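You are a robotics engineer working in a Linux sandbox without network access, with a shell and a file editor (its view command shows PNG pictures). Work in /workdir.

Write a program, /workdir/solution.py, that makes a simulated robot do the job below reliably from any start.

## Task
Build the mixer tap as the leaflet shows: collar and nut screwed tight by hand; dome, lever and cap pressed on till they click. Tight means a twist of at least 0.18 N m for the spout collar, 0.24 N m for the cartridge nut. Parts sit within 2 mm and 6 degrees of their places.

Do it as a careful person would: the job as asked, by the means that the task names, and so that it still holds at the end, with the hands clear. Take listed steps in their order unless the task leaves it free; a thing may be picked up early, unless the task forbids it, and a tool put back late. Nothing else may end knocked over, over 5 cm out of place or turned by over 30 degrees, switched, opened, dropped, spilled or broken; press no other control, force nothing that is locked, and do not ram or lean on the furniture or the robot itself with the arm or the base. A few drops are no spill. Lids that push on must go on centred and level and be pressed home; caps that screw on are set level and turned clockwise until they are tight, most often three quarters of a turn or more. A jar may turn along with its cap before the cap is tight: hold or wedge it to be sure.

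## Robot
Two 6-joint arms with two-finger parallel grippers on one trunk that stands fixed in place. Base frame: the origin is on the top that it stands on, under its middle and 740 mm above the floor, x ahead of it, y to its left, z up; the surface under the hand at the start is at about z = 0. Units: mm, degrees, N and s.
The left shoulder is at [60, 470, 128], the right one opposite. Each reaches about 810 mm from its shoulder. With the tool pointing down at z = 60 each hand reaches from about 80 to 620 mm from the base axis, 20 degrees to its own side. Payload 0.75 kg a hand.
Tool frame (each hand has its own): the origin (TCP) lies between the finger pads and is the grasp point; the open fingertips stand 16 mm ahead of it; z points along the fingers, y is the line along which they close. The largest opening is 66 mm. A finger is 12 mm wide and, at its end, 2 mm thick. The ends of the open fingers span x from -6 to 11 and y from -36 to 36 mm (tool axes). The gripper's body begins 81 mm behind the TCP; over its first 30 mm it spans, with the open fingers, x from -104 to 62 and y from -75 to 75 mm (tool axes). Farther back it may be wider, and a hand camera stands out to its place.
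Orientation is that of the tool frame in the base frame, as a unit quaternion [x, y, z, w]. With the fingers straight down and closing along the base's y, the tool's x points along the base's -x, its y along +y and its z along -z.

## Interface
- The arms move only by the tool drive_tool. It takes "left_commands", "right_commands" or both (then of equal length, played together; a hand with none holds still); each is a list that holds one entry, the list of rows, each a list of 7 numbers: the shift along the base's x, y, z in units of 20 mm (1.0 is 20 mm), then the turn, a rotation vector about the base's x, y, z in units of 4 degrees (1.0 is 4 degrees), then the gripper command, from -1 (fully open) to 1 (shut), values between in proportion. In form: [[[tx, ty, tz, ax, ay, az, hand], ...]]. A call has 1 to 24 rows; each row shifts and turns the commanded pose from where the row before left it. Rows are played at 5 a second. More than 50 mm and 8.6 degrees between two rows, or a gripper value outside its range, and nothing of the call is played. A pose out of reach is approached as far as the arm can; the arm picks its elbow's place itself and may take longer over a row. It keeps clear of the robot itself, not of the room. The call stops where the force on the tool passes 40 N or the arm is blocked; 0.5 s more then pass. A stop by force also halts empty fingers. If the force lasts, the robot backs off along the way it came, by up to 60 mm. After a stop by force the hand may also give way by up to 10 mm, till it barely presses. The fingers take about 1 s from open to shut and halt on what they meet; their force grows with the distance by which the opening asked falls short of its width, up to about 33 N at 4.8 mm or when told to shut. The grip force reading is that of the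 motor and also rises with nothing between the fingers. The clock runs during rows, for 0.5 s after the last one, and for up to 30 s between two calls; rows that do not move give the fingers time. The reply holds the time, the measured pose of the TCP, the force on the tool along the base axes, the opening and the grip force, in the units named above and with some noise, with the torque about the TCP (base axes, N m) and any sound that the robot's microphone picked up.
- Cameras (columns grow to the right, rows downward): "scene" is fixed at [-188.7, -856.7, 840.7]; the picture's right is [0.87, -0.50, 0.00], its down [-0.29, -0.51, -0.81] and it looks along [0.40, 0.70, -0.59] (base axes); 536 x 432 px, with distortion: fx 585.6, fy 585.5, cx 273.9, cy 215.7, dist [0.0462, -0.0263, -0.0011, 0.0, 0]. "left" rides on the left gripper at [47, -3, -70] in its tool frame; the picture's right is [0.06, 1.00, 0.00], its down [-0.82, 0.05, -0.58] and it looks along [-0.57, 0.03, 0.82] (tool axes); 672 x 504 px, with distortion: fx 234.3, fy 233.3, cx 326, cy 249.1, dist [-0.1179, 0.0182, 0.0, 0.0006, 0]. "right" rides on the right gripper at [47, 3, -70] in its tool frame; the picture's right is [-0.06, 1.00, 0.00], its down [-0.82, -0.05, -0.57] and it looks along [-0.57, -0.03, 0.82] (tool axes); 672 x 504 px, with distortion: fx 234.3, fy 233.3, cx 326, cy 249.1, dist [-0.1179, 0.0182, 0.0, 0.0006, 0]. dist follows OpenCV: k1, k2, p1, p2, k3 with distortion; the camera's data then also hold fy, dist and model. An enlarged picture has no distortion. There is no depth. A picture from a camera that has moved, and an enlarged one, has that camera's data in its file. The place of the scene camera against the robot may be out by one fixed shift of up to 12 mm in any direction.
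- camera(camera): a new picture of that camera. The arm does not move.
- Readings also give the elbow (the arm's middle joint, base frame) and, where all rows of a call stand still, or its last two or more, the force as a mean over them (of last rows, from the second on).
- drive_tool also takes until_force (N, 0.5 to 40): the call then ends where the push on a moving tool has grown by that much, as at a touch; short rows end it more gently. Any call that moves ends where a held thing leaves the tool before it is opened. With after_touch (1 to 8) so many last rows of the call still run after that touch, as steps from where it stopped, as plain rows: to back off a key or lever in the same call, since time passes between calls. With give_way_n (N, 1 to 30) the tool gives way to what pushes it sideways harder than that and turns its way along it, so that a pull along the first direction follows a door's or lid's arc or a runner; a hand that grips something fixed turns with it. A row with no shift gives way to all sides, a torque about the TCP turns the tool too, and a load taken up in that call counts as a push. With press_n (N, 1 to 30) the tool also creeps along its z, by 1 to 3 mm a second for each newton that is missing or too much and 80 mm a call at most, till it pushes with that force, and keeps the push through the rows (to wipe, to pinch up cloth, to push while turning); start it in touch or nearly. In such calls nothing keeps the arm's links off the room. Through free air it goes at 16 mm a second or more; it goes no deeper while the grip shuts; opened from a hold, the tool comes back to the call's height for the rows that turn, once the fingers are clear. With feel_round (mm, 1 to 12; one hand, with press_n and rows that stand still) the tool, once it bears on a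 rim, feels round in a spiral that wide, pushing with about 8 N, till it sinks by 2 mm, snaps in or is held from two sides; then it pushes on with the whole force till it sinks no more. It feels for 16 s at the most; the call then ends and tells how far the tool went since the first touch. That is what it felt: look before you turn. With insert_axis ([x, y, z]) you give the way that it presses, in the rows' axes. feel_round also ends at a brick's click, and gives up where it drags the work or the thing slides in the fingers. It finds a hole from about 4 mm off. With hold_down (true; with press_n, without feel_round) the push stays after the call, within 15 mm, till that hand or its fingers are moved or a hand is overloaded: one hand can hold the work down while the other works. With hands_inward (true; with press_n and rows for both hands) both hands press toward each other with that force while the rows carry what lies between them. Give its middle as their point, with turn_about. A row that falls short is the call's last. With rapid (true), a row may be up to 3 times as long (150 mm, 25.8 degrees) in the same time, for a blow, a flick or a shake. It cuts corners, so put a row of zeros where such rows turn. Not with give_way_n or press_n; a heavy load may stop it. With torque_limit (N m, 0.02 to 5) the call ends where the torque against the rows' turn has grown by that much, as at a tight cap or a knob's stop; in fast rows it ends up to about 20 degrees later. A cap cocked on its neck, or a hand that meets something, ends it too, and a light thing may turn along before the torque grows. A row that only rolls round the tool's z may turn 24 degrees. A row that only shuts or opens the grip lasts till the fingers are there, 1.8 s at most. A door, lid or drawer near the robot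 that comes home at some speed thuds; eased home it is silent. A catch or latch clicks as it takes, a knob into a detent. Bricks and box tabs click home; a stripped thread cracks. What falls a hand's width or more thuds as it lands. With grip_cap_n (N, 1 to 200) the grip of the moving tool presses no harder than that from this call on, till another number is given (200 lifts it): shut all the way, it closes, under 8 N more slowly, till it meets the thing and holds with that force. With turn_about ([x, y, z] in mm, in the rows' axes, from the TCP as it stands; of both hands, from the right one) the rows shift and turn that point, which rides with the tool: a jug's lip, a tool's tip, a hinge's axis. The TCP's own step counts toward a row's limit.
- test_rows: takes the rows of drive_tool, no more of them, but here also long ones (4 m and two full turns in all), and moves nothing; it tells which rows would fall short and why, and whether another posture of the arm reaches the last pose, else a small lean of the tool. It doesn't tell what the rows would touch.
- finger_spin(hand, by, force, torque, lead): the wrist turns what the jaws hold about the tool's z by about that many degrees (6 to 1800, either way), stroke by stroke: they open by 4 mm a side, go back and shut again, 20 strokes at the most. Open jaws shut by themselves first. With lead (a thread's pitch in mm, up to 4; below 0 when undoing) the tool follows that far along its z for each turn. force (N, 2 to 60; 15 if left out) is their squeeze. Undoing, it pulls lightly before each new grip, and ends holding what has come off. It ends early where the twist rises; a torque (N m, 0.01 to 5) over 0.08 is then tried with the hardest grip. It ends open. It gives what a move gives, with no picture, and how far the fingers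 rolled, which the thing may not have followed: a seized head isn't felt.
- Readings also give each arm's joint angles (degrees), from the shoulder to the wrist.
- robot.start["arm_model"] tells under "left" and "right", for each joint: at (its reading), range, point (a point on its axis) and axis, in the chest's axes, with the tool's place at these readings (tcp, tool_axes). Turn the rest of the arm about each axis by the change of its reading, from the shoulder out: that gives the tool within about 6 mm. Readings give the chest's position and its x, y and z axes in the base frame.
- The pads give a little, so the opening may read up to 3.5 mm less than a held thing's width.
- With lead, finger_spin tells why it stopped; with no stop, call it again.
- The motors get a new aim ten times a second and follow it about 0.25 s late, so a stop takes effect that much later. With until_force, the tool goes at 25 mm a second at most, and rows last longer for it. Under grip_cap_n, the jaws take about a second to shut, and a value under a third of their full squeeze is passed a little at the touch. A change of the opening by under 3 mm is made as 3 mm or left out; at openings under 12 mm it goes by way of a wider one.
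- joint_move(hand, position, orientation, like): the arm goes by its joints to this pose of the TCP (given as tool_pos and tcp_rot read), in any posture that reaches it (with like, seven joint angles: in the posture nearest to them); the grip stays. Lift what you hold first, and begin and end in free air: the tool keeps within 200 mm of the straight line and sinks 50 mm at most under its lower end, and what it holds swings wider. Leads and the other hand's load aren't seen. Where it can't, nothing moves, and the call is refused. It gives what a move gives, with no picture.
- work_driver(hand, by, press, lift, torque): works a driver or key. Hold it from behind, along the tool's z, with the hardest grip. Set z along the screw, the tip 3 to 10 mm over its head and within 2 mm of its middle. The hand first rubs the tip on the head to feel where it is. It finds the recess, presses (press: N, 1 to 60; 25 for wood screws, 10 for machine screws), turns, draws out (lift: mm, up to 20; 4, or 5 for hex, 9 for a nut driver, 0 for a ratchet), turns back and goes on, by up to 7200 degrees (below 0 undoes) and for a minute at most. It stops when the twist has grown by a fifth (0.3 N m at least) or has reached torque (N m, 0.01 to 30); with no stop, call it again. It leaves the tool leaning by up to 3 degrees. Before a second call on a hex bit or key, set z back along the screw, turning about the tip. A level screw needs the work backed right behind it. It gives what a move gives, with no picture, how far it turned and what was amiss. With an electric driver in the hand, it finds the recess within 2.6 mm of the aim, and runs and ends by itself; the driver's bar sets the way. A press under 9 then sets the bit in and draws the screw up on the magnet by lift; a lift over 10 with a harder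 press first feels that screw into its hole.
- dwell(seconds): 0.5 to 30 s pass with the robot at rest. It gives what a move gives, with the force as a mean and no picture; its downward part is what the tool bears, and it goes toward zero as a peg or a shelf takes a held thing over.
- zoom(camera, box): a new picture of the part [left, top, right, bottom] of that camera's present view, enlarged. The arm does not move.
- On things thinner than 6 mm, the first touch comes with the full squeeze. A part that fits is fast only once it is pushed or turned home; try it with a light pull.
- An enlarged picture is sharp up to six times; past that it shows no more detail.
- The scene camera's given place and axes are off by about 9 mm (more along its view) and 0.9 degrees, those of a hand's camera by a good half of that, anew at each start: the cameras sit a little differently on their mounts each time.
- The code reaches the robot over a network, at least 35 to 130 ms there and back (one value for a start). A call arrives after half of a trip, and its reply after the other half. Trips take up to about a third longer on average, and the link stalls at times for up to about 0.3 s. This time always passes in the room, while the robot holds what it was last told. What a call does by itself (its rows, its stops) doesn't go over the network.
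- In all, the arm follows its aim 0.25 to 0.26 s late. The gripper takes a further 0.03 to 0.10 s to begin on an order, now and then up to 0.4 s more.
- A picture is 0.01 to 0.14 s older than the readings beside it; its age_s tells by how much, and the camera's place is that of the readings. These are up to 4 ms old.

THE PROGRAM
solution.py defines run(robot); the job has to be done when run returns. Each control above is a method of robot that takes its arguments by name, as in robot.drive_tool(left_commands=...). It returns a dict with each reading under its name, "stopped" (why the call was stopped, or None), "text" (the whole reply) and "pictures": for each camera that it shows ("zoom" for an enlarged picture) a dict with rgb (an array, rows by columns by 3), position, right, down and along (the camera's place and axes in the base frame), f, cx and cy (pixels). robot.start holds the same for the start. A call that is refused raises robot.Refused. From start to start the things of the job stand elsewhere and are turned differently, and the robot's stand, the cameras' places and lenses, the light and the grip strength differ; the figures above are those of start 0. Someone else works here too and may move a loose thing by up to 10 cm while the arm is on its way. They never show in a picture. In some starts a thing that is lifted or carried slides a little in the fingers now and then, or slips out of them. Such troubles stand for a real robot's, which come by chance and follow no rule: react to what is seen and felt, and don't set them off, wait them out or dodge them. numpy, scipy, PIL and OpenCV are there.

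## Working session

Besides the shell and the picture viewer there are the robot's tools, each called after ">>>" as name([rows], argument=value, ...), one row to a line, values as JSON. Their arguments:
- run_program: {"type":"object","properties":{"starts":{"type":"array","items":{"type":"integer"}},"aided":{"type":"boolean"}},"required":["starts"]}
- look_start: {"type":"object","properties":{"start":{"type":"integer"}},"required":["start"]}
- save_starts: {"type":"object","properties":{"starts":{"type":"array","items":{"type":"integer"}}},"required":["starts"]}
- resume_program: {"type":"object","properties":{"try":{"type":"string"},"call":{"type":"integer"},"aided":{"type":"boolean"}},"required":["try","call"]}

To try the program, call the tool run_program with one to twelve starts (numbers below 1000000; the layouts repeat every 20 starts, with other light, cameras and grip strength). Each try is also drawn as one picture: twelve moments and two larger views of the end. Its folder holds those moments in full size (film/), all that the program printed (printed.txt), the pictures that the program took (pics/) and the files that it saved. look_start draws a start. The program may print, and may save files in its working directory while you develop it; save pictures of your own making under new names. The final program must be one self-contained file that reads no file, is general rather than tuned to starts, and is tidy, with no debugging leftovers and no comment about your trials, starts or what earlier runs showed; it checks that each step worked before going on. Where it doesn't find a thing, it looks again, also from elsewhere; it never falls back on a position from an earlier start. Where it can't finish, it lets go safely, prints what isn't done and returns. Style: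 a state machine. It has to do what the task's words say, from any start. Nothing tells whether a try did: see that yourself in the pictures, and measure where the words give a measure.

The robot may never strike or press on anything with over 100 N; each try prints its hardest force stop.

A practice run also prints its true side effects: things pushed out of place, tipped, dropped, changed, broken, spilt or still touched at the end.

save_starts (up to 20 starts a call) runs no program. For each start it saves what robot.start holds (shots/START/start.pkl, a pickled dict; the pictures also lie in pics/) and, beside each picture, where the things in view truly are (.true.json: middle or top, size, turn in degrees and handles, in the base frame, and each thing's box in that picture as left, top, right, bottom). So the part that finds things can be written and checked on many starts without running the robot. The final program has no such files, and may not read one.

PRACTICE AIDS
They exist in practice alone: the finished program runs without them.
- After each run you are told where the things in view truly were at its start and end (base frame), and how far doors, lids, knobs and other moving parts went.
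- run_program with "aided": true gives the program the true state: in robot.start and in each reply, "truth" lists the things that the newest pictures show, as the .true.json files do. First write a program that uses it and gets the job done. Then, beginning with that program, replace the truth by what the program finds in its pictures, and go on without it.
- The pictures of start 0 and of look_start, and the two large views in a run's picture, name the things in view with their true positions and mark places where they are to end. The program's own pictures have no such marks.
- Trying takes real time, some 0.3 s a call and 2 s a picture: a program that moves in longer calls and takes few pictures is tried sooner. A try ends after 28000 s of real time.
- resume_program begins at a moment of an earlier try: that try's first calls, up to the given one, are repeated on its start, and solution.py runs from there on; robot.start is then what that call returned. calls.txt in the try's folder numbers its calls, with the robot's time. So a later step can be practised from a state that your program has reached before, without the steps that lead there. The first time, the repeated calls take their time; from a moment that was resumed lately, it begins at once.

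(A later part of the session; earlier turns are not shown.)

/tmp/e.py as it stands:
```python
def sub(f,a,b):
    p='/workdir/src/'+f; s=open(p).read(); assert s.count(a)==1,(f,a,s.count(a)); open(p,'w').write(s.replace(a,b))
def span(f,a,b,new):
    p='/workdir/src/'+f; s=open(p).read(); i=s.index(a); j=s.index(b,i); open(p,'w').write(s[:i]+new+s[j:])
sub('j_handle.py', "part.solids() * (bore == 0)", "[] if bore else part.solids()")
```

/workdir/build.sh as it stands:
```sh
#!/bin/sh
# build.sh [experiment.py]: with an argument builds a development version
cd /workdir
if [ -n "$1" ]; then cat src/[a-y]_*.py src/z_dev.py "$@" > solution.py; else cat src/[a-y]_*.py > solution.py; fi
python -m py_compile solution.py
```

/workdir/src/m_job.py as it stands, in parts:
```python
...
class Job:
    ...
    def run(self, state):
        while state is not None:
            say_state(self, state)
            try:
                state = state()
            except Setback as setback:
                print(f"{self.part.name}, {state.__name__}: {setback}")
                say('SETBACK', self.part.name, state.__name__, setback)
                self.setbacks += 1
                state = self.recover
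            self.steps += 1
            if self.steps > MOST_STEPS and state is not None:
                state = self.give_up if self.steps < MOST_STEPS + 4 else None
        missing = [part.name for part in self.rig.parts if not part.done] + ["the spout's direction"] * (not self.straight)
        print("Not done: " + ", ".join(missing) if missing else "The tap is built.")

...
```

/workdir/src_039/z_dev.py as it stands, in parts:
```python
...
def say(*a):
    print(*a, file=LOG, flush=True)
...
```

```bash
cd /workdir; for s in 325 328 337; do echo == $s; grep "DRAG\|  push\|Trace\|Error" runs/042_start$s/log.txt | cut -c1-200; done
```

```text
== 325
   push [-23.7   41.05   0.  ] [-0.33  0.37  0.09  0.    0.02 -0.16] [ 0.7 -0.3  1.6]
   pushed [-0.19 -0.19  0.71  0.13 -0.07  0.03] [ 1.4 -4.2 -0.9]
DRAG collar setback it is not here
   push [-6.42 36.44  0.  ] [-0.61 -0.41 -0.61 -0.12 -0.29 -0.15] [ 0.5  -0.01  0.9 ]
   pushed [-1.24 -0.18  0.26 -0.   -0.2   0.19] [-3.92 -1.65  0.49]
DRAG cartridge 91 -> 91 [-6.53 26.3   0.15]
   push [ 6.49 36.83  0.  ] [ 0.85  0.63  1.68  0.87 -1.58 -0.  ] [7.03 4.3  9.73]
   pushed [ 0.2  -0.44  1.91 -0.13 -0.3  -0.24] [-2.95 -3.96 -0.12]
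DRAG nut 1 -> 1 [ 5.54 32.93 -0.05]
   push [-34.77 -12.65   0.  ] [ 0.04 -0.35  0.18 -0.02 -0.08 -0.45] [-0.41 -0.7   1.9 ]
   pushed [-0.11  1.48 -0.46 -0.12  0.05 -0.3 ] [ 5.24  2.94 -1.28]
DRAG lever 22 -> 20 [-26.14 -12.52  -0.37]
   push [-34.77 -12.65   0.  ] [ 0.14 -0.43  0.57 -0.31  0.34 -0.12] [-0.4  0.7  2.9]
   pushed [ 0.88  0.86  1.42 -0.13 -0.16 -0.27] [ 2.72  1.57 -0.69]
DRAG cap 90 -> 41 [-23.36 -14.2   -1.75]
   push [-28.34 -23.78   0.  ] [ 0.37 -0.15 -0.1  -0.19  0.18 -0.45] [-0.29  0.7   1.  ]
   pushed [ 0.69  1.69  2.29 -0.19 -0.2  -0.19] [3.71 0.75 0.81]
DRAG cap 41 -> 42 [-19.63 -12.54  -0.02]
== 328
   push [-47.4   0.    0. ] [-0.3  -0.37  0.45  0.03 -0.08  0.21] [ 0.62 -0.9   2.49]
   pushed [ 3.94 -1.26  2.28 -0.63 -0.42  0.48] [ 3.63 -1.11  4.47]
DRAG collar 15 -> 0 [-25.79  -1.81  -5.76]
   push [  6.42 -36.44   0.  ] [ 0.32  0.21  0.45 -0.32 -0.1  -0.02] [ 1.51 -0.5   1.89]
   pushed [ 0.41 -0.06  1.97 -0.16 -0.24  0.14] [-4.3   4.4  -0.27]
DRAG cartridge 89 -> 91 [  3.42 -33.16   0.1 ]
   push [37.4  0.   0. ] [-1.59  0.11 -0.21  0.17  0.1   0.6 ] [-0.55  0.64  5.79]
   pushed [-1.57  1.35  1.58  0.03 -0.01  0.51] [-3.97 -1.98  2.19]
DRAG nut 1 -> 1 [38.4   3.44 -0.61]
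   push [ -6.42 -36.44   0.  ] [-0.2  -0.47 -0.17  0.24  0.03  0.67] [ 0.99 -0.16  1.61]
   pushed [-0.54 -0.44 -2.03  0.08  0.22  0.18] [ 3.04  2.77 -0.7 ]
DRAG lever 22 -> 22 [ 0.44 -0.1  -0.34]
   push [-34.77  12.65   0.  ] [0.93 0.28 0.57 0.16 0.12 0.32] [0.98 0.64 1.3 ]
   pushed [ 3.08 -0.52  0.92  0.13 -0.56 -0.23] [4.05 1.13 3.02]
DRAG cap 91 -> 40 [-21.88  12.76  -2.55]
   push [ 18.5  -32.04   0.  ] [-0.    0.82  0.15  0.14  0.33  0.14] [1.77 0.66 1.61]
   pushed [-0.13 -0.61 -0.29  0.14 -0.28  0.08] [3.65 1.89 0.31]
DRAG cap 40 -> 42 [ -4.5  -21.19   1.05]
== 337
   push [-47.4   0.    0. ] [ 0.46 -0.31  0.44  0.12  0.11 -0.  ] [ 0.4 -0.1  1.2]
   pushed [ 2.12 -1.31  2.93 -0.23 -0.21  0.2 ] [ 1.  -2.3  0. ]
DRAG collar 15 -> 0 [-26.33  -1.13  -6.1 ]
   push [  6.42 -36.44   0.  ] [-0.86  0.91  0.76  0.51 -0.89  0.31] [-1.99  0.3   5.5 ]
   pushed [ 0.13 -0.23 -3.75 -0.03 -0.21  0.1 ] [ 6.18  3.04 -0.92]
DRAG cartridge 91 -> 91 [  6.95 -24.93  -0.69]
   push [35.14 12.79  0.  ] [-0.32 -0.16  0.08  0.15 -0.1   0.03] [-1.48 -1.2   3.91]
   pushed [-1.08 -0.13  0.21  0.1  -0.15  0.02] [-3.68 -1.62  2.21]
DRAG nut 1 -> 1 [36.28 13.6  -0.23]
   push [-37.   0.   0.] [-0.15  0.31 -0.25  0.13 -0.43  0.12] [ 0.2  -0.09  2.1 ]
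   pushed [-1.39 -0.18 -0.23 -0.15 -0.36  0.05] [ 1.1   0.11 -1.4 ]
DRAG lever 21 -> 23 [-30.19  -1.44  -0.22]
DRAG cap setback the right arm stopped: stopped in row 24 (right hand): the held thing left the tool; the commanded pose is now the measured one
```

```bash
cd /workdir; export OMP_NUM_THREADS=1 OPENBLAS_NUM_THREADS=1; cat ed.py - > /tmp/e.py <<'E'
sub('m_job.py', """            except Setback as setback:
                print(f"{self.part.name}, {state.__name__}: {setback}")
                say('SETBACK', self.part.name, state.__name__, setback)
""", """            except (Setback, ValueError) as setback:    # a fit with nothing to go by ends in a ValueError
                print(f"{self.part.name}, {state.__name__}: {setback}")
                say('SETBACK', self.part.name, state.__name__, setback, traceback.format_exc() * isinstance(setback, ValueError))
""")
E
python /tmp/e.py; cat exp/full.py; ./build.sh exp/full.py; rm -rf runs/040_* runs/041_* runs/042_*/pics; df -h . | tail -1
```

```text
MOST_STEPS = 60
/dev/vda        252G  3.7G   78G   5% /
```

>>> run_program(starts=[347,345,357,349,340,341,342,343,344,346,348,351], aided=true)

```text
start 347: the program ran to its end; ended at 1449 s after 809 calls; force stops 0; side effects: none; picture: runs/043_start347/film.png
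truly, at the start (base frame, mm): slide ring middle [470.0, 255.0, 27.0], turned 180.0 degrees; tap spout middle [416.0, 155.0, 52.0], turned -90.0 degrees; slide ring middle [380.0, 255.0, 27.0], turned 180.0 degrees; tap cartridge middle [585.0, -49.0, 35.0], turned 137.0 degrees; spout collar middle [212.0, 221.0, 19.0], turned 177.0 degrees; cartridge nut middle [391.0, -165.0, 23.0], turned 39.0 degrees; dome cover middle [535.0, -162.0, 21.0], turned -111.0 degrees; tap lever middle [447.0, -275.0, 32.0], turned -90.0 degrees; lever cap middle [330.0, -265.0, 26.0], turned -90.0 degrees; tap body middle [370.0, -15.0, 87.0], turned -90.0 degrees; tap parts board middle [370.0, -15.0, 31.0], turned -90.0 degrees; mixer tap leaflet middle [693.0, -27.0, 133.0], turned -89.0 degrees
truly, at the end (base frame, mm): slide ring middle [380.0, 2.0, 93.0], turned 107.0 degrees; tap spout middle [305.0, 2.0, 136.0], turned -90.0 degrees; slide ring middle [379.0, 2.0, 146.0], turned 58.0 degrees; spout collar middle [379.0, 2.0, 156.0], turned 126.0 degrees; dome cover middle [379.0, 2.0, 173.0], turned -70.0 degrees; tap lever middle [337.0, 4.0, 204.0], turned -93.0 degrees; lever cap middle [379.0, 2.0, 212.0], turned -18.0 degrees; tap body middle [379.0, 2.0, 87.0], turned -89.0 degrees; tap parts board middle [370.0, -14.0, 31.0], turned -90.0 degrees; orange t-shirt middle [672.0, -433.0, 44.0], its own corners (two of the hem, then the upper outer ends) [[680.0, -527.0, 3.0], [654.0, -423.0, 2.0], [801.0, -514.0, 12.0], [613.0, -502.0, 1.0]], the middle of its top edge [704.0, -323.0, 5.0], 12% lying open
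lever, insert: it has caught at the rim
The tap is built.

start 345: the program ran to its end; ended at 1346 s after 755 calls; force stops 0; side effects: none; picture: runs/043_start345/film.png
truly, at the start (base frame, mm): slide ring middle [470.0, 205.0, 27.0], turned 180.0 degrees; tap spout middle [416.0, 105.0, 52.0], turned -90.0 degrees; slide ring middle [380.0, 205.0, 27.0], turned 180.0 degrees; tap cartridge middle [596.0, -263.0, 17.0], turned 91.0 degrees; spout collar middle [170.0, 71.0, 7.0], turned -57.0 degrees; cartridge nut middle [510.0, -129.0, 23.0], turned -177.0 degrees; dome cover middle [399.0, -193.0, 22.0], turned -83.0 degrees; tap lever middle [447.0, -325.0, 32.0], turned -90.0 degrees; lever cap middle [330.0, -315.0, 26.0], turned -90.0 degrees; tap body middle [370.0, -65.0, 87.0], turned -90.0 degrees; tap parts board middle [370.0, -65.0, 31.0], turned -90.0 degrees; mixer tap leaflet middle [694.0, 30.0, 133.0], turned -96.0 degrees
truly, at the end (base frame, mm): tap spout middle [294.0, -61.0, 136.0], turned -93.0 degrees; slide ring middle [368.0, -65.0, 146.0], turned 64.0 degrees; spout collar middle [368.0, -65.0, 156.0], turned -101.0 degrees; dome cover middle [368.0, -65.0, 173.0], turned -82.0 degrees; tap lever middle [326.0, -64.0, 204.0], turned -92.0 degrees; lever cap middle [368.0, -65.0, 212.0], turned -86.0 degrees; tap body middle [368.0, -65.0, 87.0], turned -91.0 degrees; tap parts board middle [370.0, -65.0, 31.0], turned -90.0 degrees; orange t-shirt middle [672.0, -484.0, 44.0], its own corners (two of the hem, then the upper outer ends) [[680.0, -577.0, 3.0], [654.0, -473.0, 2.0], [801.0, -564.0, 12.0], [613.0, -552.0, 1.0]], the middle of its top edge [704.0, -373.0, 5.0], 12% lying open
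collar, grasp: it no longer lies as it did
collar, examine: it is not where it was seen
collar, examine: it is not where it was seen
cartridge, insert: it does not go down
cartridge, insert: it does not go down
The tap is built.

start 357: the program ran to its end; ended at 1178 s after 654 calls; force stops 0; side effects: none; picture: runs/043_start357/film.png
truly, at the start (base frame, mm): slide ring middle [470.0, 205.0, 27.0], turned 180.0 degrees; tap spout middle [416.0, 105.0, 52.0], turned -90.0 degrees; slide ring middle [380.0, 205.0, 27.0], turned 180.0 degrees; tap cartridge middle [619.0, -202.0, 18.0], turned 85.0 degrees; spout collar middle [186.0, 125.0, 13.0], turned -111.0 degrees; cartridge nut middle [413.0, -270.0, 23.0], turned 174.0 degrees; dome cover middle [508.0, -120.0, 22.0], turned -14.0 degrees; tap lever middle [447.0, -325.0, 32.0], turned -90.0 degrees; lever cap middle [330.0, -315.0, 26.0], turned -90.0 degrees; tap body middle [370.0, -65.0, 87.0], turned -90.0 degrees; tap parts board middle [370.0, -65.0, 31.0], turned -90.0 degrees; mixer tap leaflet middle [683.0, 50.0, 133.0], turned -85.0 degrees
truly, at the end (base frame, mm): slide ring middle [369.0, -65.0, 93.0], turned -157.0 degrees; tap spout middle [295.0, -61.0, 136.0], turned -93.0 degrees; slide ring middle [368.0, -64.0, 146.0], turned -160.0 degrees; tap cartridge middle [369.0, -64.0, 157.0], turned -93.0 degrees; spout collar middle [369.0, -64.0, 156.0], turned -164.0 degrees; cartridge nut middle [369.0, -64.0, 164.0], turned 163.0 degrees; dome cover middle [369.0, -64.0, 173.0], turned 3.0 degrees; tap lever middle [327.0, -62.0, 204.0], turned -93.0 degrees; lever cap middle [369.0, -64.0, 212.0], turned -73.0 degrees; tap body middle [369.0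, -64.0, 87.0], turned -90.0 degrees; tap parts board middle [370.0, -65.0, 31.0], turned -90.0 degrees; orange t-shirt middle [672.0, -484.0, 44.0], its own corners (two of the hem, then the upper outer ends) [[680.0, -577.0, 3.0], [654.0, -473.0, 2.0], [801.0, -564.0, 12.0], [613.0, -552.0, 1.0]], the middle of its top edge [704.0, -373.0, 5.0], 12% lying open
The tap is built.

start 349: the program ran to its end; ended at 1067 s after 602 calls; force stops 0; side effects: none; picture: runs/043_start349/film.png
truly, at the start (base frame, mm): slide ring middle [470.0, 255.0, 27.0], turned 180.0 degrees; tap spout middle [416.0, 155.0, 52.0], turned -90.0 degrees; slide ring middle [380.0, 255.0, 27.0], turned 180.0 degrees; tap cartridge middle [416.0, -213.0, 54.0], turned 84.0 degrees; spout collar middle [199.0, 205.0, 15.0], turned -14.0 degrees; cartridge nut middle [519.0, -67.0, 23.0], turned -35.0 degrees; dome cover middle [485.0, -207.0, 22.0], turned 47.0 degrees; tap lever middle [447.0, -275.0, 32.0], turned -90.0 degrees; lever cap middle [330.0, -265.0, 26.0], turned -90.0 degrees; tap body middle [370.0, -15.0, 87.0], turned -90.0 degrees; tap parts board middle [370.0, -15.0, 31.0], turned -90.0 degrees; mixer tap leaflet middle [682.0, -1.0, 133.0], turned -93.0 degrees
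truly, at the end (base frame, mm): slide ring middle [371.0, -14.0, 93.0], turned 110.0 degrees; tap spout middle [296.0, -12.0, 136.0], turned -92.0 degrees; slide ring middle [370.0, -14.0, 146.0], turned 177.0 degrees; tap cartridge middle [370.0, -15.0, 157.0], turned -92.0 degrees; spout collar middle [370.0, -14.0, 156.0], turned 95.0 degrees; cartridge nut middle [370.0, -14.0, 164.0], turned -17.0 degrees; dome cover middle [370.0, -14.0, 173.0], turned 101.0 degrees; tap lever middle [328.0, -13.0, 204.0], turned -92.0 degrees; lever cap middle [370.0, -15.0, 212.0], turned -14.0 degrees; tap body middle [370.0, -14.0, 87.0], turned -91.0 degrees; tap parts board middle [370.0, -15.0, 31.0], turned -90.0 degrees; orange t-shirt middle [672.0, -434.0, 44.0], its own corners (two of the hem, then the upper outer ends) [[680.0, -527.0, 3.0], [654.0, -423.0, 2.0], [801.0, -514.0, 12.0], [613.0, -502.0, 1.0]], the middle of its top edge [704.0, -323.0, 5.0], 12% lying open
The tap is built.

start 340: the program ran to its end; ended at 1057 s after 601 calls; force stops 0; side effects: none; picture: runs/043_start340/film.png
truly, at the start (base frame, mm): slide ring middle [470.0, 255.0, 27.0], turned 180.0 degrees; tap spout middle [416.0, 155.0, 52.0], turned -90.0 degrees; slide ring middle [380.0, 255.0, 27.0], turned 180.0 degrees; tap cartridge middle [479.0, -133.0, 54.0], turned 5.0 degrees; spout collar middle [261.0, 224.0, 19.0], turned 115.0 degrees; cartridge nut middle [420.0, -175.0, 23.0], turned -90.0 degrees; dome cover middle [488.0, -208.0, 22.0], turned -101.0 degrees; tap lever middle [447.0, -275.0, 32.0], turned -90.0 degrees; lever cap middle [330.0, -265.0, 26.0], turned -90.0 degrees; tap body middle [370.0, -15.0, 87.0], turned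 -90.0 degrees; tap parts board middle [370.0, -15.0, 31.0], turned -90.0 degrees; mixer tap leaflet middle [672.0, -90.0, 133.0], turned -93.0 degrees
truly, at the end (base frame, mm): slide ring middle [366.0, -17.0, 146.0], turned 68.0 degrees; tap spout middle [293.0, -18.0, 136.0], turned -89.0 degrees; slide ring middle [367.0, -17.0, 93.0], turned 102.0 degrees; tap cartridge middle [367.0, -16.0, 157.0], turned -94.0 degrees; spout collar middle [367.0, -16.0, 156.0], turned 47.0 degrees; cartridge nut middle [367.0, -16.0, 164.0], turned -121.0 degrees; dome cover middle [367.0, -16.0, 173.0], turned -91.0 degrees; tap lever middle [325.0, -14.0, 204.0], turned -94.0 degrees; lever cap middle [367.0, -16.0, 212.0], turned -119.0 degrees; tap body middle [367.0, -16.0, 87.0], turned -91.0 degrees; tap parts board middle [370.0, -15.0, 31.0], turned -90.0 degrees
The tap is built.

start 341: the program ran to its end; ended at 1120 s after 652 calls; force stops 0; side effects: none; picture: runs/043_start341/film.png
truly, at the start (base frame, mm): slide ring middle [470.0, 255.0, 27.0], turned 180.0 degrees; tap spout middle [416.0, 155.0, 52.0], turned -90.0 degrees; slide ring middle [380.0, 255.0, 27.0], turned 180.0 degrees; tap cartridge middle [495.0, -1.0, 54.0], turned -107.0 degrees; spout collar middle [275.0, 241.0, 19.0], turned 136.0 degrees; cartridge nut middle [513.0, -136.0, 23.0], turned -76.0 degrees; dome cover middle [520.0, -211.0, 22.0], turned 83.0 degrees; tap lever middle [447.0, -275.0, 32.0], turned -90.0 degrees; lever cap middle [330.0, -265.0, 26.0], turned -90.0 degrees; tap body middle [370.0, -15.0, 87.0], turned -90.0 degrees; tap parts board middle [370.0, -15.0, 31.0], turned -90.0 degrees; mixer tap leaflet middle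 [684.0, 42.0, 133.0], turned -86.0 degrees
truly, at the end (base frame, mm): slide ring middle [369.0, -14.0, 93.0], turned 178.0 degrees; tap spout middle [294.0, -14.0, 136.0], turned -90.0 degrees; slide ring middle [367.0, -14.0, 146.0], turned 180.0 degrees; tap cartridge middle [368.0, -14.0, 157.0], turned -92.0 degrees; spout collar middle [368.0, -14.0, 156.0], turned -176.0 degrees; cartridge nut middle [368.0, -14.0, 164.0], turned -75.0 degrees; dome cover middle [368.0, -14.0, 173.0], turned 94.0 degrees; tap lever middle [326.0, -13.0, 204.0], turned -92.0 degrees; lever cap middle [368.0, -14.0, 212.0], turned -129.0 degrees; tap body middle [368.0, -14.0, 87.0], turned -91.0 degrees; tap parts board middle [370.0, -15.0, 31.0], turned -90.0 degrees; orange t-shirt middle [672.0, -434.0, 44.0], its own corners (two of the hem, then the upper outer ends) [[680.0, -527.0, 3.0], [654.0, -423.0, 2.0], [801.0, -514.0, 12.0], [613.0, -502.0, 1.0]], the middle of its top edge [704.0, -323.0, 5.0], 12% lying open
The tap is built.

start 342: the program ran to its end; ended at 1115 s after 617 calls; force stops 0; side effects: none; picture: runs/043_start342/film.png
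truly, at the start (base frame, mm): slide ring middle [470.0, 255.0, 27.0], turned 180.0 degrees; tap spout middle [416.0, 155.0, 52.0], turned -90.0 degrees; slide ring middle [380.0, 255.0, 27.0], turned 180.0 degrees; tap cartridge middle [521.0, 68.0, 54.0], turned 40.0 degrees; spout collar middle [205.0, 202.0, 17.0], turned -40.0 degrees; cartridge nut middle [420.0, -211.0, 23.0], turned 131.0 degrees; dome cover middle [528.0, -195.0, 22.0], turned -160.0 degrees; tap lever middle [447.0, -275.0, 32.0], turned -90.0 degrees; lever cap middle [330.0, -265.0, 26.0], turned -90.0 degrees; tap body middle [370.0, -15.0, 87.0], turned -90.0 degrees; tap parts board middle [370.0, -15.0, 31.0], turned -90.0 degrees; mixer tap leaflet middle [690.0, -10.0, 133.0], turned -88.0 degrees
truly, at the end (base frame, mm): slide ring middle [369.0, -14.0, 93.0], turned 103.0 degrees; tap spout middle [295.0, -14.0, 136.0], turned -90.0 degrees; slide ring middle [368.0, -15.0, 146.0], turned 90.0 degrees; tap cartridge middle [369.0, -15.0, 157.0], turned -90.0 degrees; spout collar middle [369.0, -14.0, 156.0], turned 86.0 degrees; cartridge nut middle [369.0, -14.0, 164.0], turned 94.0 degrees; dome cover middle [369.0, -14.0, 173.0], turned -165.0 degrees; tap lever middle [327.0, -14.0, 204.0], turned -90.0 degrees; lever cap middle [369.0, -15.0, 212.0], turned -134.0 degrees; tap body middle [369.0, -14.0, 87.0], turned -90.0 degrees; tap parts board middle [370.0, -15.0, 31.0], turned -90.0 degrees; orange t-shirt middle [672.0, -434.0, 44.0], its own corners (two of the hem, then the upper outer ends) [[680.0, -527.0, 3.0], [654.0, -423.0, 2.0], [801.0, -514.0, 12.0], [613.0, -502.0, 1.0]], the middle of its top edge [704.0, -323.0, 5.0], 12% lying open
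The tap is built.

start 343: the program ran to its end; ended at 1153 s after 642 calls; force stops 1, the hardest at 41 N; side effects: none; picture: runs/043_start343/film.png
truly, at the start (base frame, mm): slide ring middle [470.0, 205.0, 27.0], turned 180.0 degrees; tap spout middle [416.0, 105.0, 52.0], turned -90.0 degrees; slide ring middle [380.0, 205.0, 27.0], turned 180.0 degrees; tap cartridge middle [516.0, -16.0, 54.0], turned 54.0 degrees; spout collar middle [260.0, 177.0, 19.0], turned -70.0 degrees; cartridge nut middle [420.0, -225.0, 23.0], turned -90.0 degrees; dome cover middle [535.0, -211.0, 21.0], turned 164.0 degrees; tap lever middle [447.0, -325.0, 32.0], turned -90.0 degrees; lever cap middle [330.0, -315.0, 26.0], turned -90.0 degrees; tap body middle [370.0, -65.0, 87.0], turned -90.0 degrees; tap parts board middle [370.0, -65.0, 31.0], turned -90.0 degrees; mixer tap leaflet middle [680.0, -92.0, 133.0], turned -91.0 degrees
truly, at the end (base frame, mm): slide ring middle [370.0, -63.0, 93.0], turned 104.0 degrees; tap spout middle [295.0, -62.0, 136.0], turned -91.0 degrees; slide ring middle [369.0, -63.0, 146.0], turned 67.0 degrees; tap cartridge middle [370.0, -63.0, 157.0], turned -93.0 degrees; spout collar middle [370.0, -63.0, 156.0], turned -88.0 degrees; dome cover middle [370.0, -63.0, 173.0], turned -141.0 degrees; tap lever middle [328.0, -61.0, 204.0], turned -92.0 degrees; lever cap middle [370.0, -63.0, 212.0], turned -90.0 degrees; tap body middle [370.0, -63.0, 87.0], turned -90.0 degrees; tap parts board middle [370.0, -65.0, 31.0], turned -90.0 degrees; orange t-shirt middle [672.0, -484.0, 44.0], its own corners (two of the hem, then the upper outer ends) [[680.0, -577.0, 3.0], [654.0, -473.0, 2.0],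 [801.0, -564.0, 12.0], [613.0, -552.0, 1.0]], the middle of its top edge [704.0, -373.0, 5.0], 12% lying open
The tap is built.

start 344: the program ran to its end; ended at 1044 s after 597 calls; force stops 0; side effects: none; picture: runs/043_start344/film.png
truly, at the start (base frame, mm): slide ring middle [470.0, 255.0, 27.0], turned 180.0 degrees; tap spout middle [416.0, 155.0, 52.0], turned -90.0 degrees; slide ring middle [380.0, 255.0, 27.0], turned 180.0 degrees; tap cartridge middle [340.0, -175.0, 56.0], turned -90.0 degrees; spout collar middle [195.0, 209.0, 15.0], turned -99.0 degrees; cartridge nut middle [420.0, -175.0, 23.0], turned -90.0 degrees; dome cover middle [512.0, -4.0, 22.0], turned 78.0 degrees; tap lever middle [447.0, -275.0, 32.0], turned -90.0 degrees; lever cap middle [330.0, -265.0, 26.0], turned -90.0 degrees; tap body middle [370.0, -15.0, 87.0], turned -90.0 degrees; tap parts board middle [370.0, -15.0, 31.0], turned -90.0 degrees; mixer tap leaflet middle [658.0, 11.0, 133.0], turned -89.0 degrees
truly, at the end (base frame, mm): slide ring middle [371.0, -14.0, 93.0], turned 109.0 degrees; tap spout middle [297.0, -9.0, 136.0], turned -94.0 degrees; slide ring middle [370.0, -14.0, 146.0], turned 66.0 degrees; tap cartridge middle [370.0, -14.0, 157.0], turned -91.0 degrees; spout collar middle [371.0, -14.0, 156.0], turned 8.0 degrees; cartridge nut middle [371.0, -14.0, 164.0], turned -119.0 degrees; dome cover middle [371.0, -14.0, 173.0], turned 110.0 degrees; tap lever middle [328.0, -14.0, 204.0], turned -91.0 degrees; lever cap middle [370.0, -14.0, 212.0], turned -119.0 degrees; tap body middle [371.0, -14.0, 87.0], turned -91.0 degrees; tap parts board middle [370.0, -15.0, 31.0], turned -90.0 degrees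; orange t-shirt middle [672.0, -434.0, 44.0], its own corners (two of the hem, then the upper outer ends) [[680.0, -527.0, 3.0], [654.0, -423.0, 2.0], [801.0, -514.0, 12.0], [613.0, -502.0, 1.0]], the middle of its top edge [704.0, -323.0, 5.0], 12% lying open
The tap is built.

start 346: the program ran to its end; ended at 1046 s after 466 calls; force stops 0; side effects: none; picture: runs/043_start346/film.png
truly, at the start (base frame, mm): slide ring middle [470.0, 255.0, 27.0], turned 180.0 degrees; tap spout middle [416.0, 155.0, 52.0], turned -90.0 degrees; slide ring middle [380.0, 255.0, 27.0], turned 180.0 degrees; tap cartridge middle [340.0, -175.0, 56.0], turned -90.0 degrees; spout collar middle [199.0, 218.0, 15.0], turned 134.0 degrees; cartridge nut middle [523.0, -108.0, 23.0], turned -40.0 degrees; dome cover middle [432.0, -190.0, 22.0], turned 135.0 degrees; tap lever middle [447.0, -275.0, 32.0], turned -90.0 degrees; lever cap middle [330.0, -265.0, 26.0], turned -90.0 degrees; tap body middle [370.0, -15.0, 87.0], turned -90.0 degrees; tap parts board middle [370.0, -15.0, 31.0], turned -90.0 degrees; mixer tap leaflet middle [670.0, 0.0, 133.0], turned -89.0 degrees
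truly, at the end (base frame, mm): slide ring middle [368.0, -12.0, 93.0], turned 111.0 degrees; tap spout middle [295.0, -20.0, 136.0], turned -84.0 degrees; slide ring middle [379.0, 256.0, 27.0], turned 159.0 degrees; tap cartridge middle [340.0, -175.0, 56.0], turned -90.0 degrees; spout collar middle [290.0, 303.0, 38.0], turned -30.0 degrees; cartridge nut middle [523.0, -108.0, 23.0], turned -40.0 degrees; dome cover middle [432.0, -190.0, 22.0], turned 135.0 degrees; tap lever middle [447.0, -275.0, 32.0], turned -90.0 degrees; lever cap middle [330.0, -265.0, 26.0], turned -90.0 degrees; tap body middle [368.0, -12.0, 87.0], turned -90.0 degrees; tap parts board middle [370.0, -15.0, 31.0], turned -90.0 degrees; orange t-shirt middle [672.0, -434.0, 44.0], its own corners (two of the hem, then the upper outer ends) [[680.0, -527.0, 3.0], [654.0, -423.0, 2.0], [801.0, -514.0, 12.0], [613.0, -502.0, 1.0]], the middle of its top edge [704.0, -323.0, 5.0], 12% lying open
upper slide ring, bring: the left arm stopped: stopped in row 8 (left hand): the held thing left the tool; the commanded pose is now the measured one
upper slide ring, insert: the hand does not settle over the tap
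upper slide ring, insert: it has caught at the rim
upper slide ring, insert: it has caught at the rim
upper slide ring, insert: it has caught at the rim
upper slide ring, locate: it is not here
upper slide ring, locate: it is not here
upper slide ring, locate: it is not here
upper slide ring, locate: it is not here
upper slide ring, locate: it is not here
upper slide ring, locate: it is not here
upper slide ring, locate: it is not here
upper slide ring, locate: it is not here
upper slide ring, locate: it is not here
upper slide ring, locate: it is not here
upper slide ring, locate: it is not here
upper slide ring, locate: it is not here
Not done: upper slide ring, collar, cartridge, nut, dome, lever, cap, the spout's direction

start 348: the program ran to its end; ended at 1494 s after 775 calls; force stops 0; side effects: none; picture: runs/043_start348/film.png
truly, at the start (base frame, mm): slide ring middle [470.0, 255.0, 27.0], turned 180.0 degrees; tap spout middle [416.0, 155.0, 52.0], turned -90.0 degrees; slide ring middle [380.0, 255.0, 27.0], turned 180.0 degrees; tap cartridge middle [551.0, 23.0, 17.0], turned 5.0 degrees; spout collar middle [187.0, 201.0, 13.0], turned 60.0 degrees; cartridge nut middle [383.0, -160.0, 23.0], turned 69.0 degrees; dome cover middle [524.0, -124.0, 22.0], turned -78.0 degrees; tap lever middle [447.0, -275.0, 32.0], turned -90.0 degrees; lever cap middle [330.0, -265.0, 26.0], turned -90.0 degrees; tap body middle [370.0, -15.0, 87.0], turned -90.0 degrees; tap parts board middle [370.0, -15.0, 31.0], turned -90.0 degrees; mixer tap leaflet middle [690.0, -15.0, 133.0], turned -90.0 degrees
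truly, at the end (base frame, mm): slide ring middle [370.0, -14.0, 93.0], turned 111.0 degrees; tap spout middle [295.0, -14.0, 136.0], turned -91.0 degrees; slide ring middle [368.0, -15.0, 146.0], turned 67.0 degrees; spout collar middle [369.0, -14.0, 156.0], turned 168.0 degrees; cartridge nut middle [369.0, -14.0, 164.0], turned 144.0 degrees; dome cover middle [369.0, -14.0, 173.0], turned -57.0 degrees; tap lever middle [327.0, -15.0, 204.0], turned -90.0 degrees; lever cap middle [369.0, -15.0, 212.0], turned -24.0 degrees; tap body middle [369.0, -14.0, 87.0], turned -90.0 degrees; tap parts board middle [370.0, -15.0, 31.0], turned -90.0 degrees; orange t-shirt middle [672.0, -434.0, 44.0], its own corners (two of the hem, then the upper outer ends) [[680.0, -527.0, 3.0], [654.0, -423.0, 2.0], [801.0, -514.0, 12.0], [613.0, -502.0, 1.0]], the middle of its top edge [704.0, -323.0, 5.0], 12% lying open
nut, grasp: it no longer lies as it did
nut, examine: it is not where it was seen
dome, bring: the right arm stopped: stopped in row 9 (right hand): the held thing left the tool; the commanded pose is now the measured one
dome, bring: the right arm stopped: stopped in row 13 (right hand): the held thing left the tool; the commanded pose is now the measured one
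The tap is built.

start 351: the program ran to its end; ended at 1160 s after 653 calls; force stops 0; side effects: none; picture: runs/043_start351/film.png
truly, at the start (base frame, mm): slide ring middle [470.0, 255.0, 27.0], turned 180.0 degrees; tap spout middle [416.0, 155.0, 52.0], turned -90.0 degrees; slide ring middle [380.0, 255.0, 27.0], turned 180.0 degrees; tap cartridge middle [340.0, -175.0, 56.0], turned -90.0 degrees; spout collar middle [285.0, 258.0, 19.0], turned 78.0 degrees; cartridge nut middle [469.0, -146.0, 23.0], turned 95.0 degrees; dome cover middle [525.0, -44.0, 22.0], turned 72.0 degrees; tap lever middle [601.0, -277.0, 11.0], turned 104.0 degrees; lever cap middle [330.0, -265.0, 26.0], turned -90.0 degrees; tap body middle [370.0, -15.0, 87.0], turned -90.0 degrees; tap parts board middle [370.0, -15.0, 31.0], turned -90.0 degrees; mixer tap leaflet middle [687.0, -1.0, 133.0], turned -88.0 degrees
truly, at the end (base frame, mm): slide ring middle [373.0, -12.0, 93.0], turned -179.0 degrees; tap spout middle [298.0, -11.0, 136.0], turned -90.0 degrees; slide ring middle [372.0, -12.0, 146.0], turned 180.0 degrees; tap cartridge middle [372.0, -12.0, 157.0], turned -91.0 degrees; spout collar middle [372.0, -12.0, 156.0], turned 122.0 degrees; cartridge nut middle [372.0, -12.0, 164.0], turned 146.0 degrees; dome cover middle [372.0, -12.0, 173.0], turned 67.0 degrees; tap lever middle [330.0, -11.0, 204.0], turned -91.0 degrees; lever cap middle [372.0, -12.0, 212.0], turned -19.0 degrees; tap body middle [372.0, -12.0, 87.0], turned -91.0 degrees; tap parts board middle [370.0, -15.0, 31.0], turned -90.0 degrees; orange t-shirt middle [672.0, -434.0, 44.0], its own corners (two of the hem, then the upper outer ends) [[680.0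, -527.0, 3.0], [654.0, -423.0, 2.0], [801.0, -514.0, 12.0], [613.0, -502.0, 1.0]], the middle of its top edge [704.0, -323.0, 5.0], 12% lying open
nut, grasp: the fingers did not close on it
nut, examine: it is not where it was seen
The tap is built.
```

```bash
cd /workdir; rm -rf src_043; cp -r src src_043; awk '/STATE choose upper/,0' runs/043_start346/log.txt | grep -v "^    sides\|   refit\|^   #" | cut -c1-190 | head -150
```

```text
STATE choose upper slide ring left call 319 t 625.4 real 1012
STATE examine upper slide ring left call 319 t 625.4 real 1012
STATE locate upper slide ring left call 319 t 625.4 real 1012
    runners upper slide ring [(0.42, [-80.0, 314.0, 33.0], 50), (0.37, [-68.0, 311.0, 37.0], 75), (0.36, [-76.0, 317.0, 33.0], 50)]
   located 0.4 [  2.19   2.43  26.48 -83.91  36.2  -12.63] [(np.float64(0.42), array([-80., 314.,  33.])), (np.float64(0.37), array([-68., 311.,  37.]))]
SETBACK upper slide ring locate it is not here 
STATE recover upper slide ring left call 330 t 668.5 real 1081
STATE examine upper slide ring left call 332 t 698.9 real 1099
STATE locate upper slide ring left call 332 t 698.9 real 1099
    runners upper slide ring [(0.43, [-82.0, 313.0, 33.0], 50), (0.37, [-78.0, 321.0, 38.0], 75), (0.35, [-78.0, 318.0, 33.0], 50)]
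   located 0.4 [  0.98   5.66   6.81 -29.58  59.01 -21.3 ] [(np.float64(0.43), array([-82., 314.,  33.])), (np.float64(0.37), array([-78., 321.,  38.]))]
SETBACK upper slide ring locate it is not here 
STATE recover upper slide ring left call 342 t 718.1 real 1154
STATE examine upper slide ring left call 344 t 751.0 real 1173
STATE locate upper slide ring left call 344 t 751.0 real 1173
    runners upper slide ring [(0.29, [-40.0, 404.0, 26.0], 87), (0.28, [-43.0, 401.0, 26.0], 87), (0.25, [-71.0, 404.0, 26.0], 87)]
   located 0.29 [-8.86  8.61 11.68 79.05  0.05  0.09] [(np.float64(0.29), array([-40., 404.,  26.])), (np.float64(0.28), array([-43., 401.,  26.]))]
SETBACK upper slide ring locate it is not here 
STATE recover upper slide ring left call 354 t 770.3 real 1201
STATE examine upper slide ring left call 356 t 781.5 real 1207
STATE locate upper slide ring left call 356 t 781.5 real 1207
    runners upper slide ring [(0.27, [-39.0, 405.0, 26.0], 87), (0.25, [-9.0, 404.0, 35.0], 75), (0.24, [-15.0, 393.0, 37.0], 75)]
   located 0.29 [ 1.62  0.76 -2.56 -8.28  0.07  0.07] [(np.float64(0.27), array([-39., 405.,  26.])), (np.float64(0.25), array([ -9., 404.,  35.]))]
SETBACK upper slide ring locate it is not here 
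STATE recover upper slide ring left call 366 t 800.7 real 1231
STATE examine upper slide ring left call 368 t 807.6 real 1235
STATE locate upper slide ring left call 368 t 807.6 real 1235
    runners upper slide ring [(0.31, [59.0, -263.0, 36.0], 63), (0.27, [95.0, -278.0, 38.0], 75), (0.27, [67.0, -262.0, 38.0], 87)]
   located 0.16 [ 0.13  0.94  0.17 -0.06 -5.29  0.  ] [(np.float64(0.31), array([  59., -263.,   36.])), (np.float64(0.27), array([  95., -278.,   38.]))]
SETBACK upper slide ring locate it is not here 
STATE recover upper slide ring right call 379 t 827.2 real 1255
STATE examine upper slide ring right call 381 t 832.7 real 1258
STATE locate upper slide ring right call 381 t 832.7 real 1258
    runners upper slide ring [(0.32, [52.0, -264.0, 38.0], 87), (0.31, [52.0, -260.0, 36.0], 63), (0.31, [51.0, -262.0, 38.0], 87)]
   located 0.32 [-10.04  -6.55   1.51 -11.95  -5.51   7.27] [(np.float64(0.32), array([  52., -264.,   38.])), (np.float64(0.31), array([  52., -260.,   36.]))]
SETBACK upper slide ring locate it is not here 
STATE recover upper slide ring right call 391 t 850.4 real 1307
STATE examine upper slide ring right call 393 t 883.3 real 1327
STATE locate upper slide ring right call 393 t 883.3 real 1327
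    runners upper slide ring [(-8.76, [-1.0, -2.0, 53.0], 0), (-8.78, [2.0, -26.0, 76.0], 87), (-8.8, [-48.0, -0.0, 76.0], 87)]
   located 0.27 [-0.76  3.51  3.17 -1.23  0.41  0.03] [(np.float64(-8.76), array([-1., -2., 53.])), (np.float64(-8.78), array([  2., -26.,  76.]))]
SETBACK upper slide ring locate it is not here 
STATE recover upper slide ring right call 403 t 901.3 real 1350
STATE examine upper slide ring right call 405 t 906.8 real 1354
STATE locate upper slide ring right call 405 t 906.8 real 1354
    runners upper slide ring [(-8.68, [-3.0, 5.0, 53.0], 0), (-8.83, [-28.0, 8.0, 76.0], 75), (-8.83, [-6.0, 8.0, 68.0], 38)]
   located 0.31 [ 1.33 -1.52 -0.36  4.04 -5.33 -0.11] [(np.float64(-8.68), array([-3.,  5., 53.])), (np.float64(-8.83), array([-28.,   8.,  76.]))]
SETBACK upper slide ring locate it is not here 
STATE recover upper slide ring left call 416 t 928.9 real 1379
STATE examine upper slide ring left call 418 t 934.0 real 1382
STATE locate upper slide ring left call 418 t 934.0 real 1382
    runners upper slide ring [(-8.67, [1.0, -2.0, 53.0], 0), (-8.71, [79.0, -69.0, 76.0], 87), (-8.75, [79.0, -42.0, 76.0], 87)]
   located 0.28 [-8.66 -1.8   1.45 -2.04  2.08 -0.06] [(np.float64(-8.67), array([ 1., -2., 53.])), (np.float64(-8.71), array([ 79., -69.,  76.]))]
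SETBACK upper slide ring locate it is not here 
STATE recover upper slide ring right call 428 t 951.4 real 1403
STATE examine upper slide ring right call 430 t 957.8 real 1407
STATE locate upper slide ring right call 430 t 957.8 real 1407
    runners upper slide ring [(-8.68, [1.0, 3.0, 53.0], 0), (-8.8, [-2.0, 11.0, 70.0], 50), (-8.8, [-6.0, 30.0, 76.0], 75)]
   located 0.25 [-2.52 -1.83 -0.23 -0.17 -2.46  0.01] [(np.float64(-8.68), array([ 1.,  3., 53.])), (np.float64(-8.8), array([-2., 11., 70.]))]
SETBACK upper slide ring locate it is not here 
STATE recover upper slide ring left call 440 t 973.4 real 1424
STATE scan upper slide ring left call 442 t 978.5 real 1427
    runners cartridge [(0.51, [-29.0, -161.0, 59.0], 0), (0.17, [-31.0, -164.0, 55.0], 38), (0.17, [-31.0, -164.0, 55.0], 38)]
    runners nut [(0.54, [154.0, -94.0, 23.0], 0), (0.13, [224.0, -389.0, 17.0], 25), (0.13, [211.0, -404.0, 14.0], 13)]
    runners cap [(0.91, [-40.0, -251.0, 27.0], 0), (0.4, [94.0, -262.0, 27.0], 0), (0.35, [68.0, -260.0, 27.0], 0)]
    runners dome [(0.7, [62.0, -178.0, 22.0], 0), (0.51, [10.0, 263.0, 32.0], 25), (0.46, [14.0, 271.0, 32.0], 25)]
    runners collar [(0.75, [10.0, 268.0, 19.0], 0), (0.28, [127.0, -269.0, 24.0], 13), (0.18, [-221.0, -421.0, 17.0], 25)]
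    runners lever [(0.84, [79.0, -262.0, 33.0], 0), (0.06, [189.0, -145.0, 38.0], 25), (0.05, [-81.0, 275.0, 41.0], 13)]
    runners upper slide ring [(0.44, [191.0, 136.0, 21.0], 50), (0.44, [97.0, 269.0, 27.0], 0), (0.42, [-224.0, 449.0, 22.0], 50)]
STATE give_up upper slide ring left call 463 t 1019.0 real 1484
real 1499 cpu 317
```

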